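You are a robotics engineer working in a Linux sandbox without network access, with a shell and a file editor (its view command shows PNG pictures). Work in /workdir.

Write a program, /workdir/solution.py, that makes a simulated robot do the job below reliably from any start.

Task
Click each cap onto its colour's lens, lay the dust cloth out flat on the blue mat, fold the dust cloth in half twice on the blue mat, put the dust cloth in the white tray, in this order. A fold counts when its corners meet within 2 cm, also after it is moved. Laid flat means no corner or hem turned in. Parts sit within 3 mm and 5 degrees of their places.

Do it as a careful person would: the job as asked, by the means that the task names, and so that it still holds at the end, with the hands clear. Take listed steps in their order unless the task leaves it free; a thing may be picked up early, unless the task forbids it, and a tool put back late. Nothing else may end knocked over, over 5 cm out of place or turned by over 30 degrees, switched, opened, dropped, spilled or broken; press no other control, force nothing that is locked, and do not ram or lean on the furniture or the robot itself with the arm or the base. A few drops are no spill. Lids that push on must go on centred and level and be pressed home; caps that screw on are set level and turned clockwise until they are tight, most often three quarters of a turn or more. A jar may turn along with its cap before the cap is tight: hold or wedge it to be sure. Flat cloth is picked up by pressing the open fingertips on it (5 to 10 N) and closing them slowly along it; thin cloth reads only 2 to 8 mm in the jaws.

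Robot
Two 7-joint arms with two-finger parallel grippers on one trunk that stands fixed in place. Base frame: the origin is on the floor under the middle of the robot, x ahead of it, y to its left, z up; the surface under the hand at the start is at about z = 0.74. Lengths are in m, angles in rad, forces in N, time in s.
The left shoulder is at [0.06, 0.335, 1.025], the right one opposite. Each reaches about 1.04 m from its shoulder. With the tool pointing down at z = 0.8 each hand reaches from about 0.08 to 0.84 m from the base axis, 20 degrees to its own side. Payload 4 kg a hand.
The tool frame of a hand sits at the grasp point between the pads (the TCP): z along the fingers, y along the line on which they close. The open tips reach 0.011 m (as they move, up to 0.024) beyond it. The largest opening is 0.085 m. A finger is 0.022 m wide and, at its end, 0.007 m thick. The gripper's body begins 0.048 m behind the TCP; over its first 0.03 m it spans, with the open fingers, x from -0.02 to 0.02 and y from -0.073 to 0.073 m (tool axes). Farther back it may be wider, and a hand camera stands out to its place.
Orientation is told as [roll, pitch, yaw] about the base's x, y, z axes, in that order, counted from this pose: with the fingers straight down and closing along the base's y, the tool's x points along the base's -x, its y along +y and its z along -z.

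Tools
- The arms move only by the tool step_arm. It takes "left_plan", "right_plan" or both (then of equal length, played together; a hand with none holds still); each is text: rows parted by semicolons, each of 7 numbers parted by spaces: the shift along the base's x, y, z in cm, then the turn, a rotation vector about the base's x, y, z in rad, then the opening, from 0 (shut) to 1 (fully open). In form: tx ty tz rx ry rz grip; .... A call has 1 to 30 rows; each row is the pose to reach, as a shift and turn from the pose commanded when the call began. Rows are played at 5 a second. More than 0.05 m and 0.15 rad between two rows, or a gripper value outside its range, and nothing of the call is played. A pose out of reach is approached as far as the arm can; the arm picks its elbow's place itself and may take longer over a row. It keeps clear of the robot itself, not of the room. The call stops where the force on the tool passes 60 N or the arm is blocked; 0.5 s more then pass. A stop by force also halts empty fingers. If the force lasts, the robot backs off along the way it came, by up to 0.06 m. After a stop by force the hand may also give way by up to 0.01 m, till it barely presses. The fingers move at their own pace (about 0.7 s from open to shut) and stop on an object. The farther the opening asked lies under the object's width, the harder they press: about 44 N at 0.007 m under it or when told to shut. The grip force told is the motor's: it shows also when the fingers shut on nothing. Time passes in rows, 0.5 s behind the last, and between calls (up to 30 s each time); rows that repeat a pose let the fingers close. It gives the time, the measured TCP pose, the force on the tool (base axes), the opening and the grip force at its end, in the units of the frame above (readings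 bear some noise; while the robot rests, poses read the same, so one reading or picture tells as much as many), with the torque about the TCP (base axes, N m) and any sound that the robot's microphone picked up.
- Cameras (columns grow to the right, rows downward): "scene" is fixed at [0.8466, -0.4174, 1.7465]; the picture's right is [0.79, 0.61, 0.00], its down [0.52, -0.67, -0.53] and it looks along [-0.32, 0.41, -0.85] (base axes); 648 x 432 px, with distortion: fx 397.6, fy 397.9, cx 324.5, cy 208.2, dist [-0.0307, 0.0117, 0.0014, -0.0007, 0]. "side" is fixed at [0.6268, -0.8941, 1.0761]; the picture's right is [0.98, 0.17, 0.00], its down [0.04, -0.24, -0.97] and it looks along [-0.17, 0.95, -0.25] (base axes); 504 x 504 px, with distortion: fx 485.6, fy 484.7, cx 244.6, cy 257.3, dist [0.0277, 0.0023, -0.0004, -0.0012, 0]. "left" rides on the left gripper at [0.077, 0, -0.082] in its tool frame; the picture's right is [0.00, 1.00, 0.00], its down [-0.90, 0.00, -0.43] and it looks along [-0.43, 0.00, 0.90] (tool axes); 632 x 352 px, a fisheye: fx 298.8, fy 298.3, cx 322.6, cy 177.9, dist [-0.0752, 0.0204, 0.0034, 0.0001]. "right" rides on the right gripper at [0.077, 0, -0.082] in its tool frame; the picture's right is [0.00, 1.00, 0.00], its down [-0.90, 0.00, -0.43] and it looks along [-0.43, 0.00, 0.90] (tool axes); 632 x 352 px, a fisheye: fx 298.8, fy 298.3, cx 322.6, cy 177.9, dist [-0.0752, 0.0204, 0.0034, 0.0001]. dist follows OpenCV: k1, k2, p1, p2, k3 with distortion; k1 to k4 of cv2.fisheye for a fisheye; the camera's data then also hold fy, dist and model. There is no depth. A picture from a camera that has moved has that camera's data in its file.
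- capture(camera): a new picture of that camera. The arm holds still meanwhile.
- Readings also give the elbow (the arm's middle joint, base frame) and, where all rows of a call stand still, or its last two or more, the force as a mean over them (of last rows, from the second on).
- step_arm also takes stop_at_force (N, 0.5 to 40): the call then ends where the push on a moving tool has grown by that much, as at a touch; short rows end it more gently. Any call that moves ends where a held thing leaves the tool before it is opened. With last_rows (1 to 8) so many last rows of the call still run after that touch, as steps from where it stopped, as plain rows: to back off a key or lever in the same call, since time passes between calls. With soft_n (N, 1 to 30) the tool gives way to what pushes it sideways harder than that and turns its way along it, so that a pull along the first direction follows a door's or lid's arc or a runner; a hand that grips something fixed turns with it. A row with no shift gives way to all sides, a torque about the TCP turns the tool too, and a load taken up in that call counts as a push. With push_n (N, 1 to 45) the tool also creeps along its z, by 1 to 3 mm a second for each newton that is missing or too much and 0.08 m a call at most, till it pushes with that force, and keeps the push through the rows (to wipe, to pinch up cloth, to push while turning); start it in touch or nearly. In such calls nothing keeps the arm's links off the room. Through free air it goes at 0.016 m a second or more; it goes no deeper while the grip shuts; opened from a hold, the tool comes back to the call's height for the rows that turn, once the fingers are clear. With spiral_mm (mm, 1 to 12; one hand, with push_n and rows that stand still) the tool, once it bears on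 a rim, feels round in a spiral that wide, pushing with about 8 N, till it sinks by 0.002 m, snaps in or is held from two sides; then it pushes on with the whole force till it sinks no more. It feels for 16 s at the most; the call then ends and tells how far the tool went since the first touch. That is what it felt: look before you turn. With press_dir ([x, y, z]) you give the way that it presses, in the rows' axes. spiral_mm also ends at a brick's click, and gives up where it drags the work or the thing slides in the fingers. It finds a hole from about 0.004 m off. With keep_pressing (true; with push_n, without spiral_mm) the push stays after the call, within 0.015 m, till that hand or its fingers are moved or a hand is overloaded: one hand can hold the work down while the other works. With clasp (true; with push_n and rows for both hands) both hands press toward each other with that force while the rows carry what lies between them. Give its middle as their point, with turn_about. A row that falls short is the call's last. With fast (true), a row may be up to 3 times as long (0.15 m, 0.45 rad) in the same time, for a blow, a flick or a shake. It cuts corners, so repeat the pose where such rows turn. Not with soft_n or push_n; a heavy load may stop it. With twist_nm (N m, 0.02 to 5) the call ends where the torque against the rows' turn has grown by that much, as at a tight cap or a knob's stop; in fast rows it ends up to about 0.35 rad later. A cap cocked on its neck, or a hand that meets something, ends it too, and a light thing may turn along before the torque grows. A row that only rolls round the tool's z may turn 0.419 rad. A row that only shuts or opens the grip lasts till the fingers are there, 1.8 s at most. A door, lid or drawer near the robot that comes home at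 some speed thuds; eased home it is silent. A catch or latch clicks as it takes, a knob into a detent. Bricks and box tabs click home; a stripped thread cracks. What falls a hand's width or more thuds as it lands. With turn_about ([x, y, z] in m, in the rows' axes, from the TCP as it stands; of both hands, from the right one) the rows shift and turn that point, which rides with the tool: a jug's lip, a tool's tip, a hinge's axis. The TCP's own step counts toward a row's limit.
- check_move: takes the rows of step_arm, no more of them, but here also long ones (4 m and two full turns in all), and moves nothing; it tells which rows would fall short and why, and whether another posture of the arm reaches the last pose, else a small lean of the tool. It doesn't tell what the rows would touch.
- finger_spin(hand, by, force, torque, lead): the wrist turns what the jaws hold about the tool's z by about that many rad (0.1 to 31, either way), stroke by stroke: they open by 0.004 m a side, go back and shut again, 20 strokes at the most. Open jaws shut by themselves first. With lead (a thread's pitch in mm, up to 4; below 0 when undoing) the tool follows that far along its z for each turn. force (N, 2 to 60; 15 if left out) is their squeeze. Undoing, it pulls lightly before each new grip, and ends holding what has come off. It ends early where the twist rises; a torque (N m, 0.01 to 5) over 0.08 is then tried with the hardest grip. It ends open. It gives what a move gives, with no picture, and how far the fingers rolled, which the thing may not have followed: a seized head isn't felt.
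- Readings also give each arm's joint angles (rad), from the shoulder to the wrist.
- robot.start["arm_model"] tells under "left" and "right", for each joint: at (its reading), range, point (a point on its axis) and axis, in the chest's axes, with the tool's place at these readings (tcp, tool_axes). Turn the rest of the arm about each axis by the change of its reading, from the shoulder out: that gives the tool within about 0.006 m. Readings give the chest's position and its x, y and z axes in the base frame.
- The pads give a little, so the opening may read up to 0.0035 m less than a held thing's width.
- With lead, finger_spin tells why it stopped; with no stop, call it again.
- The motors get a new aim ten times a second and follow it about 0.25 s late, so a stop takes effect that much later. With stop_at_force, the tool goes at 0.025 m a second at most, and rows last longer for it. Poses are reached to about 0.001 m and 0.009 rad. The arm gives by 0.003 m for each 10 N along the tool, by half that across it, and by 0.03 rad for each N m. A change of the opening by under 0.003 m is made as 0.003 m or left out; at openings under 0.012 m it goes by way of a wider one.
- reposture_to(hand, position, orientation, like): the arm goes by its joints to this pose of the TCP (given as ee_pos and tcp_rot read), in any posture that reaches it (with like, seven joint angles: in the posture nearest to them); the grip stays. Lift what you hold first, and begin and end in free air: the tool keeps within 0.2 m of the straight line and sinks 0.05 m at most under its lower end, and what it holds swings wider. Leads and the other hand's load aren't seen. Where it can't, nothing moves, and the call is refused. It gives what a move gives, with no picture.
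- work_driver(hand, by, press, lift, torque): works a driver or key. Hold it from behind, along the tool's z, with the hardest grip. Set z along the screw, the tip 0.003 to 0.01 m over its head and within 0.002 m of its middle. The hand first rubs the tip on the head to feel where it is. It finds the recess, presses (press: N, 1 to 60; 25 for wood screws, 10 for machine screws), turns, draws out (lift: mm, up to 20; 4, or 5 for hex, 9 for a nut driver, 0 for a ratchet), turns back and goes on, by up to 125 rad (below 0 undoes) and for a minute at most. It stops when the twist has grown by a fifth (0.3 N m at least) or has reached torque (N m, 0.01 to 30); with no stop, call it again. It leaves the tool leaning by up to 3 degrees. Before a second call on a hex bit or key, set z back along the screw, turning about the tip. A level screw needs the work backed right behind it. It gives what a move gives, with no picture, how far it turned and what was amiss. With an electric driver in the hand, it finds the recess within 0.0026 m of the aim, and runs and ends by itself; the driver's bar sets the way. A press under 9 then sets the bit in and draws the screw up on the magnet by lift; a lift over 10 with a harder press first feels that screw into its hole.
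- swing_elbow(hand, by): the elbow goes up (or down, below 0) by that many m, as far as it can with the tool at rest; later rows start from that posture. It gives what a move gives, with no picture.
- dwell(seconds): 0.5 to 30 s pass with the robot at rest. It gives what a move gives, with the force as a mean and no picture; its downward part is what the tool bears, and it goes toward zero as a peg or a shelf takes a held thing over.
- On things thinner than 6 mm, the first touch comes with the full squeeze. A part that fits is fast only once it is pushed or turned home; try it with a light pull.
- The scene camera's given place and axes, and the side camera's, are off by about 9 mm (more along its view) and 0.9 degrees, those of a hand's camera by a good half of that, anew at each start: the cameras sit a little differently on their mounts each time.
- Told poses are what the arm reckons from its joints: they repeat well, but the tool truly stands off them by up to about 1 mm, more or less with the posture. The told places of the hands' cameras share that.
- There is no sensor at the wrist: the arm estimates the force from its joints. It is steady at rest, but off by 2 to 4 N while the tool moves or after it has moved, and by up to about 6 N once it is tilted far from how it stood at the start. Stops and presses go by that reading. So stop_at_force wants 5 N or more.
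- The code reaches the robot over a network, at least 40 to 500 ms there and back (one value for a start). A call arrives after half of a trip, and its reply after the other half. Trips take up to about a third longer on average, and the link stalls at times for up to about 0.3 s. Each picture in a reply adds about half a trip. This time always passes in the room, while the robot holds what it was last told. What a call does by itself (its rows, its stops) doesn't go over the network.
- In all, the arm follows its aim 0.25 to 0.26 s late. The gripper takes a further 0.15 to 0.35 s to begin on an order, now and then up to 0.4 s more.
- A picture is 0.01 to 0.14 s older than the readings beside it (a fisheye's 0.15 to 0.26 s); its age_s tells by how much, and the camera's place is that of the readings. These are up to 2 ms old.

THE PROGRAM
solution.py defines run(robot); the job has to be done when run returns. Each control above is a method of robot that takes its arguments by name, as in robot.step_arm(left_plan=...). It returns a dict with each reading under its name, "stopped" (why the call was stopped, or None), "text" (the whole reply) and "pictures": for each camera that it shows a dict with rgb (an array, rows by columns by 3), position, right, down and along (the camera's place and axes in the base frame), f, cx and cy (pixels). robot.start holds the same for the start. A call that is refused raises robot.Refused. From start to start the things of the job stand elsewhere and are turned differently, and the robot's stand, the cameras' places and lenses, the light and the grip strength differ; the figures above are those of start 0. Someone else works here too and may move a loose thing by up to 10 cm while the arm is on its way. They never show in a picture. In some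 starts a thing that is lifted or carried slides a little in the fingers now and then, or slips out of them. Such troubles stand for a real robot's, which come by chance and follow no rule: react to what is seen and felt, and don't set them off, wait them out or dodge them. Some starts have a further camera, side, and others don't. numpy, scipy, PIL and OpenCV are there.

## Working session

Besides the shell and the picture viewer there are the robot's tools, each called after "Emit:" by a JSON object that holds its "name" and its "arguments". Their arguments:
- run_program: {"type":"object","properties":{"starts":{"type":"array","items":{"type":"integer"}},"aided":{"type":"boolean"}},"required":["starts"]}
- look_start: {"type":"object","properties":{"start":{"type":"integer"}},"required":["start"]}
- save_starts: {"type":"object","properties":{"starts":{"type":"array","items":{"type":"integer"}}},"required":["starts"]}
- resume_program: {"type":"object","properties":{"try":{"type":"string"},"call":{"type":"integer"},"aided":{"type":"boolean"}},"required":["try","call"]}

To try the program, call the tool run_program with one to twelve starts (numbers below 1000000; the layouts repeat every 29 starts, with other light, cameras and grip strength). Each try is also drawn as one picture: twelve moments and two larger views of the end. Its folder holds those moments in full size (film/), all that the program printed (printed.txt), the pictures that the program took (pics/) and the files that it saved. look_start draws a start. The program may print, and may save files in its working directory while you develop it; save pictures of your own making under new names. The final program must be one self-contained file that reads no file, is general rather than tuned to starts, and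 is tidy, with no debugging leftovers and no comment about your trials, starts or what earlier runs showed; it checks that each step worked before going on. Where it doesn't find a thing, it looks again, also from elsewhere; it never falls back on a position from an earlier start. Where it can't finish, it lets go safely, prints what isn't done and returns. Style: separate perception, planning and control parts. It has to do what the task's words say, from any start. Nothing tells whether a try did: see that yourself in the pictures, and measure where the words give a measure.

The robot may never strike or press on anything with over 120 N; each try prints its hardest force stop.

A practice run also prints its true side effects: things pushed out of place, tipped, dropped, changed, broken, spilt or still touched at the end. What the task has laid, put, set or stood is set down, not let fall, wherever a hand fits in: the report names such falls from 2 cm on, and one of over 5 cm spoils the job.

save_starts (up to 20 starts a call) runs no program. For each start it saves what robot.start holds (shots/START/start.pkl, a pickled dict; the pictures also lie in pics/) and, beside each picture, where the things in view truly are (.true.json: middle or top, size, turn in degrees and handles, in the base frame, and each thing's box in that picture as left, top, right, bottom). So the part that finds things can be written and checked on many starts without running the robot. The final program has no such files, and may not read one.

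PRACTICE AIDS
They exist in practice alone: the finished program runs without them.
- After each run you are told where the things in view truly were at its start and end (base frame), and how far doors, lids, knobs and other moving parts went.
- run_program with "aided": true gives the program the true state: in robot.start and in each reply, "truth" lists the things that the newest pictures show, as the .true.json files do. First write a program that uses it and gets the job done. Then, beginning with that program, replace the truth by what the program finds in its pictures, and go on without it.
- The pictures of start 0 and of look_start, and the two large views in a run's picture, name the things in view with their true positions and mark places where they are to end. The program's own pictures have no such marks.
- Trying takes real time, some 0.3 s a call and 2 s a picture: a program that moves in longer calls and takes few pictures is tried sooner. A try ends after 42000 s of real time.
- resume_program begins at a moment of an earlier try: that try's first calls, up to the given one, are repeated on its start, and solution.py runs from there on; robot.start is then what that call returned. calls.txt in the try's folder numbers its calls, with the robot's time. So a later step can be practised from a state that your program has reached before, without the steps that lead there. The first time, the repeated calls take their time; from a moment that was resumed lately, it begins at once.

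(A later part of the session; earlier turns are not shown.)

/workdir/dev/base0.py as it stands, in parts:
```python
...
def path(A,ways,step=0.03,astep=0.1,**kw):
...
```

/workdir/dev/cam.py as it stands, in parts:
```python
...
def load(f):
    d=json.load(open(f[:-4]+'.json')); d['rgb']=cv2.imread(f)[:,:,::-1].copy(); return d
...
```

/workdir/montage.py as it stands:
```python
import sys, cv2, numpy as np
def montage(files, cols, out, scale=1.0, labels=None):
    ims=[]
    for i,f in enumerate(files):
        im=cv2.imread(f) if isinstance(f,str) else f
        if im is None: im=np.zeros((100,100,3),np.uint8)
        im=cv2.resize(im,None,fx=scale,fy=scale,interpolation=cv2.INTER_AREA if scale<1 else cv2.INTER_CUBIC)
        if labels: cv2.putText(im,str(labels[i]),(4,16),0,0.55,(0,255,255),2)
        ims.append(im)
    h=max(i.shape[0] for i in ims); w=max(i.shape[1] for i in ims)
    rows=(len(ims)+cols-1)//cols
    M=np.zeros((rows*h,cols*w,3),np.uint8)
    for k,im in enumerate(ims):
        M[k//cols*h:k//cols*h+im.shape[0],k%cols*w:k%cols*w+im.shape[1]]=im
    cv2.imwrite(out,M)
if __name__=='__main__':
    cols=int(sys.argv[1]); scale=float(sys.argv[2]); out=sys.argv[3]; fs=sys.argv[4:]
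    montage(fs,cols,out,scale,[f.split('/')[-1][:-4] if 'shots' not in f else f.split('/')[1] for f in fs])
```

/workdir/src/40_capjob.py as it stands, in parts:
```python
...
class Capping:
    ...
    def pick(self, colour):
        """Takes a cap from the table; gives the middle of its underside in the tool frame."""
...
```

```bash
cd /workdir; for s in 0 7 10 12 14 18 25 3 20; do echo "== $s"; grep -v "  corner c[23]\|corner c0:[789]\|CLOTH overview t[12]" runs/047_start$s/log.txt | cut -c1-230; done
```

```text
== 0
  corner c0:3mm f0.16 a87 ahead -22
  corner c1:2mm f0.27 a98 ahead 60
pairs (1.2000 4.8200 4.9000)
 match 0.000
 pinch ((left [622 8.7] yaw 2.88 tilt 0.00 2.3000))
 match 0.150
 pinch ((right [488 -39] yaw 2.97 tilt 0.00 2.1000))
 CLOTH pinched t50 [457 -48 778] [660 124 821] [782 279 763] [644 229 743] open 0.3200 top 0.837
gap 0.097 [-29 14.7 -11.9] [9.2 0.4 1.3]
 CLOTH laid t62 [826 -133 759] [816 168 752] [449 135 743] [489 -161 743] open 0.8900 top 0.766
0.0023 0.0021 [-31 12.8 -4.1] [10.8 0.8 0.6]
variant 2
 CLOTH overview t73 [883 -115 752] [853 165 746] [459 139 743] [495 -156 743] open 0.9800 top 0.764
sheet [666 12.0 87 390 293] corner gaps [7.1 -7.1 9.5 3.0] area 0.992
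== 7
  corner c0:2mm f0.17 a85 ahead -23
  corner c1:2mm f0.22 a92 ahead 64
pairs (1.2100 3.4500 4.4300 6.5900)
 match 0.009
 pinch ((left [675 -203] yaw 2.98 tilt -0.40 2.4000))
 match 0.165
 pinch ((right [570 -298] yaw 3.30 tilt 0.00 0.8000))
 CLOTH pinched t45 [542 -301 770] [664 -86 815] [727 126 761] [610 31 743] open 0.3400 top 0.843
gap 0.093 [-29 -1.3 -5.1] [5.8 0.9 7.3]
  STEP t=48.3 stopped in row 13 (right hand): the held thing left the tool; the commanded pose is now the measured one  l [0.4733, 0.083, 1.1351] F[0.6, -0.7, 0.2] w0.0024 | r [0.4736, -0.1863, 1.1355] F[-0.4, 0.0, -1.5] w0.0000
 CLOTH laid t55 [579 84 743] [822 91 745] [454 147 743] [400 26 688] open 0.4900 top 0.784
0.0024 0.0000 [271 -229 -63] [8.2 1.1 7.5]
variant 0
 CLOTH overview t64 [586 85 743] [842 77 743] [463 149 743] [400 27 694] open 0.5100 top 0.783
sheet [623 40 -82 391 300] corner gaps [84 148 84 50] area 0.482
== 10
  corner c0:3mm f0.20 a83 ahead -21
  corner c1:2mm f0.18 a95 ahead 61
pairs (1.1700 6.6100)
 match 0.006
 pinch ((left [672 -90] yaw 3.28 tilt -0.15 2.5000))
 match 0.082
  STEP t=47.8 stopped in row 7 (right hand): the held thing left the tool; the commanded pose is now the measured one  r [0.5647, -0.1845, 0.7679] F[-0.7, -1.6, 1.0] w0.0017
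 pinch ((right [564 -186] yaw 3.30 tilt 0.00 1.7000))
 CLOTH pinched t49 [540 -189 784] [658 29 820] [718 237 761] [605 143 743] open 0.3400 top 0.838
gap 0.101 [-24 0.2 -15.3] [6.1 0.5 2.2]
 CLOTH laid t59 [810 -159 764] [815 143 748] [448 146 744] [452 -153 746] open 0.9300 top 0.778
0.0025 0.0017 [-24 -0.2 -15.1] [8.2 -0.1 2.1]
variant 1
 CLOTH overview t69 [864 -150 743] [861 144 743] [461 146 744] [465 -152 746] open 1.0000 top 0.746
sheet [657 -0.2 -11.5 393 293] corner gaps [3.9 -4.8 -1.3 3.3] area 1.014
== 12
  corner c0:1mm f0.16 a86 ahead -26
  corner c1:2mm f0.40 a109 ahead 58
pairs (1.2200 2.7400 4.4000 6.1900)
  STEP t=29.7  (left hand out of reach, approached as far as the arm can: row 10 (row 10: the arm would meet the other arm; short by 0.008 m and 0.035 rad)) l [0.7465, -0.151, 0.8131] F[-0.7, 1.5, 1.2] w0.0384
  STEP t=30.6  (left hand out of reach, approached as far as the arm can: row 1 (row 1: the arm would meet the other arm; short by 0.041 m and 0.017 rad)) l [0.7465, -0.1513, 0.8123] F[-1.0, 2.3, 1.0] w0.0384
 match 0.035
 pinch ((left [750 -157] yaw 2.94 tilt -0.47 0.0000))
  STEP t=41.3  (left hand out of reach, approached as far as the arm can: row 1 (row 1: the arm would meet the other arm; short by 0.007 m and 0.017 rad)) l [0.7451, -0.1513, 0.8225] F[-0.8, 0.3, -0.2] w0.0000
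  STEP t=42.8  (right hand out of reach, approached as far as the arm can: row 1 (row 1: the arm would meet the other arm; short by 0.02 m and 0.122 rad)) r [0.6168, -0.1777, 1.0691] F[0.4, -9.1, 1.1] w0.0396
  STEP t=44.8 stopped in row 7 (right hand): the force on the tool passed its limit at 100 N (the readings are from after th  r [0.6212, -0.1918, 0.951] F[-0.6, 0.9, 0.5] w0.0384
 match 0.132
  STEP t=47.2  (right hand out of reach, approached as far as the arm can: row 1 (row 1: the arm would meet the robot's body; short by 0.0 m and 0.0 rad)) r [0.621, -0.1948, 0.9487] F[0.0, -0.4, 0.5] w0.0384
  STEP t=48.3 stopped in row 1 (left hand): the arm was blocked (arm near the other arm); the commanded pose is now the meas  r [0.6216, -0.1945, 0.9609] F[-1.1, -1.9, 1.1] w0.0000
 pinch ((right [632 -239] yaw 3.15 tilt 0.00 0.0000))
 CLOTH pinched t48 [620 -258 743] [761 -175 743] [842 159 762] [714 82 743] open 0.3900 top 0.775
gap -0.018 [-84 58 179] [-0.0 21 37]
  STEP t=49.4  (right hand out of reach, approached as far as the arm can: row 1 (row 1: the arm would meet the other arm; short by 0.009 m and 0.017 rad)) l [0.7237, -0.1198, 0.8168] F[-0.7, 1.0, 1.7] w0.0000 | r [0.6181, -0.1923
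 CLOTH laid t60 [620 -258 743] [761 -175 743] [843 159 762] [714 82 743] open 0.3900 top 0.775
0.0000 0.0000 [-123 -189 -51] [-316 -2.3 -5.3]
variant 2
 CLOTH overview t70 [620 -258 743] [761 -175 743] [847 157 763] [714 82 743] open 0.3900 top 0.775
sheet [738 -51 -354 390 301] corner gaps [128 135 -0.0 133] area 0.379
== 14
  corner c0:2mm f0.11 a89 ahead -26
  corner c1:2mm f0.25 a97 ahead 65
pairs (1.1100 3.3800 4.5000 6.3800)
 match 0.035
 pinch ((left [654 -235] yaw 2.97 tilt -0.45 2.1000))
 match 0.241
 pinch ((right [544 -325] yaw 3.29 tilt 0.00 1.6000))
 CLOTH pinched t49 [534 -327 793] [653 -124 812] [715 91 762] [597 1.0 743] open 0.3200 top 0.839
gap 0.094 [-9.1 0.2 -28] [11.2 8.2 13.2]
 CLOTH laid t60 [807 -195 778] [831 91 743] [450 102 743] [453 -197 743] open 0.9200 top 0.778
0.0021 0.0016 [-9.4 0.1 -29] [10.5 9.3 13.2]
variant 1
 CLOTH overview t70 [864 -199 743] [866 99 743] [468 107 743] [463 -191 743] open 1.0000 top 0.746
sheet [658 -44 -28 391 293] corner gaps [1.3 -5.8 -3.3 1.2] area 1.020
== 18
  corner c0:3mm f0.14 a88 ahead -23
  corner c1:3mm f0.32 a101 ahead 60
pairs (1.2100 4.3500 5.7100)
  STEP t=25.0  (left hand out of reach, approached as far as the arm can: row 8 (row 8: the arm would meet the other arm; short by 0.029 m and 0.087 rad)) l [0.6531, 0.0242, 0.8552] F[0.4, 0.0, -1.0] w0.0381
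  STEP t=28.8  (left hand out of reach, approached as far as the arm can: row 3 (row 3: the arm would meet the other arm; short by 0.022 m and 0.052 rad)) l [0.6589, -0.0147, 0.7883] F[-0.6, 0.3, -2.9] w0.0381
 match 0.000
  STEP t=33.5  (left hand out of reach, approached as far as the arm can: row 2 (row 2: the arm would meet the robot's body; short by 0.0 m and 0.0 rad)) l [0.6594, -0.0142, 0.7804] F[0.8, 1.2, -1.5] w0.0381
 pinch ((left [662 -26] yaw 2.77 tilt 0.00 0.0000))
  STEP t=35.6  (left hand out of reach, approached as far as the arm can: row 1 (row 1: the arm would meet the other arm; short by 0.014 m and 0.052 rad)) l [0.66, -0.0158, 0.8076] F[0.9, -1.8, -2.1] w0.0000
  STEP t=37.0  (right hand out of reach, approached as far as the arm can: row 2 (row 2: the arm would meet the other arm; short by 0.014 m and 0.087 rad)) r [0.6044, -0.0724, 1.045] F[0.5, 0.9, 0.0] w0.0384
  STEP t=37.9  (right hand out of reach, approached as far as the arm can: row 1 (row 1: the arm would meet the other arm; short by 0.022 m and 0.122 rad)) r [0.6044, -0.0724, 1.0451] F[0.6, 0.9, -0.1] w0.0384
 match 0.018
  STEP t=44.2  (right hand out of reach, approached as far as the arm can: row 1 (row 1: the arm would meet the robot's body; short by 0.0 m and 0.0 rad)) r [0.6041, -0.0721, 1.0432] F[-0.1, 1.2, -0.2] w0.0384
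 pinch ((right [521 -60] yaw 2.87 tilt 0.00 0.0000))
 CLOTH pinched t46 [506 -74 743] [670 -48 743] [872 226 765] [718 208 743] open 0.3900 top 0.777
gap -0.005 [-88 -84 293] [22 25 41]
  STEP t=46.3 stopped in row 2 (left hand): the arm was blocked (arm near the other arm); the commanded pose is now the meas  l [0.6605, -0.0141, 0.8099] F[1.5, 1.0, -0.6] w0.0000 | r [0.6037, -0.0723, 1.0672] F[-0.7, 1.1, 0.7] w0
  STEP t=47.3  (left hand out of reach, approached as far as the arm can: row 2 (row 2: the arm would meet the other arm; short by 0.021 m and 0.105 rad)) l [0.6424, -0.003, 0.825] F[0.2, -1.1, -0.9] w0.0000 | r [0.5794, -0.0767, 
 CLOTH laid t48 [506 -74 743] [670 -48 743] [872 226 765] [718 208 743] open 0.3900 top 0.777
0.0000 0.0000 [-73 -63 295] [38 35 59]
variant 2
  STEP t=50.0  (right hand out of reach, approached as far as the arm can: row 2 (row 2: the arm would meet the other arm; short by 0.013 m and 0.017 rad)) l [0.6534, 0.0082, 0.8225] F[-0.4, -1.4, -0.8] w0.0128 | r [0.5866, -0.078
  STEP t=50.8  (left hand out of reach, approached as far as the arm can: row 1 (row 1: the arm would meet the other arm; short by 0.029 m and 0.0 rad)) l [0.653, 0.0072, 0.8286] F[0.7, 0.8, -3.2] w0.0128
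  STEP t=52.4  (left hand out of reach, approached as far as the arm can: row 1 (row 1: the arm would meet the other arm; short by 0.031 m and 0.122 rad)) l [0.653, 0.0072, 0.8289] F[0.7, 0.9, -3.2] w0.0851 | r [0.5883, -0.0775, 1
 CLOTH overview t54 [506 -74 743] [670 -48 743] [872 226 765] [718 208 743] open 0.3900 top 0.777
sheet [672 64 -699 390 301] corner gaps [123 139 147 125] area 0.391
== 25
  corner c0:1mm f0.16 a91 ahead -24
  corner c1:2mm f0.36 a98 ahead 59
pairs (1.3100 2.8600 4.5200 6.2200)
  STEP t=30.3  (left hand out of reach, approached as far as the arm can: row 11 (row 11: the arm would meet the other arm; short by 0.003 m and 0.017 rad)) l [0.7343, -0.1844, 0.8095] F[0.3, 1.0, -0.9] w0.0381
 match 0.029
 pinch ((left [738 -186] yaw 2.95 tilt -0.52 1.9000))
 match 0.207
 pinch ((right [617 -266] yaw 3.27 tilt 0.00 1.9000))
 CLOTH pinched t54 [593 -269 770] [745 -77 817] [828 131 761] [701 53 743] open 0.3400 top 0.840
gap 0.092 [-25 -0.3 -5.4] [5.7 8.8 10.2]
  STEP t=64.0  (right hand out of reach, approached as far as the arm can: row 25 (row 25: joint 1 at its end (1 is at the shoulder); short by 0.016 m and 0.0 rad)) l [0.8084, 0.1331, 0.7743] F[0.3, -3.4, 0.1] w0.0019 | r [0.7944,
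 CLOTH laid t65 [799 -156 762] [827 140 746] [448 113 743] [481 -185 743] open 0.8900 top 0.771
0.0019 0.0019 [-22 -1.1 -4.8] [8.4 8.2 8.7]
variant 0
  STEP t=67.1  (right hand out of reach, approached as far as the arm can: row 1 (row 1: joint 1 at its end (1 is at the shoulder); short by 0.017 m and 0.0 rad)) l [0.8199, 0.1377, 0.7735] F[-0.4, 0.6, 0.4] w0.0418 | r [0.7956, -
  STEP t=68.1  (right hand out of reach, approached as far as the arm can: row 1 (row 1: joint 1 at its end (1 is at the shoulder); short by 0.018 m and 0.0 rad)) l [0.8201, 0.137, 0.8084] F[0.6, -0.4, -0.1] w0.0418 | r [0.7955, -
 CLOTH overview t74 [791 -161 743] [839 122 743] [453 117 743] [482 -181 743] open 0.9000 top 0.764
sheet [655 -12.5 86 382 293] corner gaps [3.8 27 19.0 1.5] area 0.908
== 3
  corner c0:1mm f0.01 a90 ahead -26
  corner c1:1mm f0.28 a98 ahead 58
pairs (1.1600 4.4800 5.6900)
 match 0.000
 pinch ((left [645 -27] yaw 3.05 tilt 0.00 0.0000))
 match 0.000
 pinch ((right [522 -101] yaw 3.14 tilt 0.00 1.6000))
 CLOTH pinched t50 [495 -106 762] [659 -58 743] [752 273 763] [626 202 743] open 0.3800 top 0.775
gap 0.097 [-27 4.1 2.0] [-21 148 79]
 CLOTH laid t61 [813 -164 762] [556 -226 758] [505 -33 743] [463 -197 743] open 0.3600 top 0.797
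0.0000 0.0016 [-29 0.5 -11.4] [-359 -248 -85]
variant 2
 CLOTH overview t70 [844 -159 754] [561 -226 759] [511 -32 743] [468 -196 743] open 0.3600 top 0.797
sheet [627 -160 -305 391 300] corner gaps [87 186 64 75] area 0.358
== 20
 CLOTH overview t30 [486 -178 743] [635 -114 743] [755 211 760] [618 148 743] open 0.3900 top 0.776
  corner c0:0mm f0.13 a90 ahead -23
  corner c1:2mm f0.24 a98 ahead 60
pairs (1.1400 2.2400 4.5300 5.4700)
  STEP t=33.8  (left hand out of reach, approached as far as the arm can: row 9 (row 9: the arm would meet the other arm; short by 0.032 m and 0.122 rad)) l [0.6214, -0.0175, 0.8743] F[1.0, -0.5, -0.2] w0.0384
  STEP t=34.9  (left hand out of reach, approached as far as the arm can: row 1 (row 1: the arm would meet the other arm; short by 0.043 m and 0.122 rad)) l [0.6216, -0.0172, 0.8749] F[0.8, -0.7, 0.8] w0.0384
 match 0.011
 pinch ((left [623 -94] yaw 3.02 tilt 0.00 0.0000))
  STEP t=44.5  (left hand out of reach, approached as far as the arm can: row 1 (row 1: the arm would meet the other arm; short by 0.026 m and 0.087 rad)) l [0.6213, -0.0164, 0.8843] F[0.9, -1.4, -0.8] w0.0000
 match 0.039
 pinch ((right [499 -158] yaw 3.14 tilt 0.00 2.5000))
 CLOTH pinched t56 [486 -158 765] [635 -115 743] [755 211 760] [618 148 743] open 0.3700 top 0.778
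gap 0.042 [-12.8 -0.3 0.0] [54 72 124]
 CLOTH laid t68 [816 -145 751] [652 -107 743] [619 -27 743] [470 -208 743] open 0.3800 top 0.782
0.0000 0.0025 [-10.4 0.3 -0.4] [-242 -159 -42]
variant 0
 CLOTH overview t79 [848 -138 743] [655 -108 743] [622 -26 743] [474 -208 743] open 0.4000 top 0.782
sheet [646 -100 184 378 300] corner gaps [76 67 158 88] area 0.386
```

```bash
cd /workdir; cat > dev/pick.py <<'E'
import sys,glob,cv2
sys.path.insert(0,'/workdir')
from montage import montage
# pick.py run cols scale  start:cam:index ...
ims=[];lab=[]
for a in sys.argv[4:]:
    s,cam,k=a.split(':'); f=sorted(glob.glob(f'/workdir/runs/{sys.argv[1]}_start{s}/pics/*{cam}.png'))[int(k)]
    im=cv2.imread(f); ims.append(im[:,86:546] if cam in('left','right') else im); lab.append(s+' '+f.split('/')[-1][:-4])
montage(ims,int(sys.argv[2]),'/workdir/v/m1.png',float(sys.argv[3]),lab)
E
python3 dev/pick.py 047 4 0.85 0:right:-2 7:right:-2 3:right:-2 20:right:-2 0:left:-3 7:left:-3 3:left:-3 14:left:-3; python3 -c "
import pickle;d=pickle.load(open('shots/0/start.pkl','rb'))
for h in ('left','right'): print(d['arm_model'][h]['range'])"; grep -n "push_n" runs/047_start3/calls.txt | cut -c1-600
```

```text
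[[-3.05433, 3.05433], [-2.19911, 2.19911], [-3.05433, 3.05433], [0.03491, 2.53073], [-3.05433, 3.05433], [-2.04204, 2.04204], [-3.05433, 3.05433]]
[[-3.05433, 3.05433], [-2.19911, 2.19911], [-3.05433, 3.05433], [0.03491, 2.53073], [-3.05433, 3.05433], [-2.04204, 2.04204], [-3.05433, 3.05433]]
```

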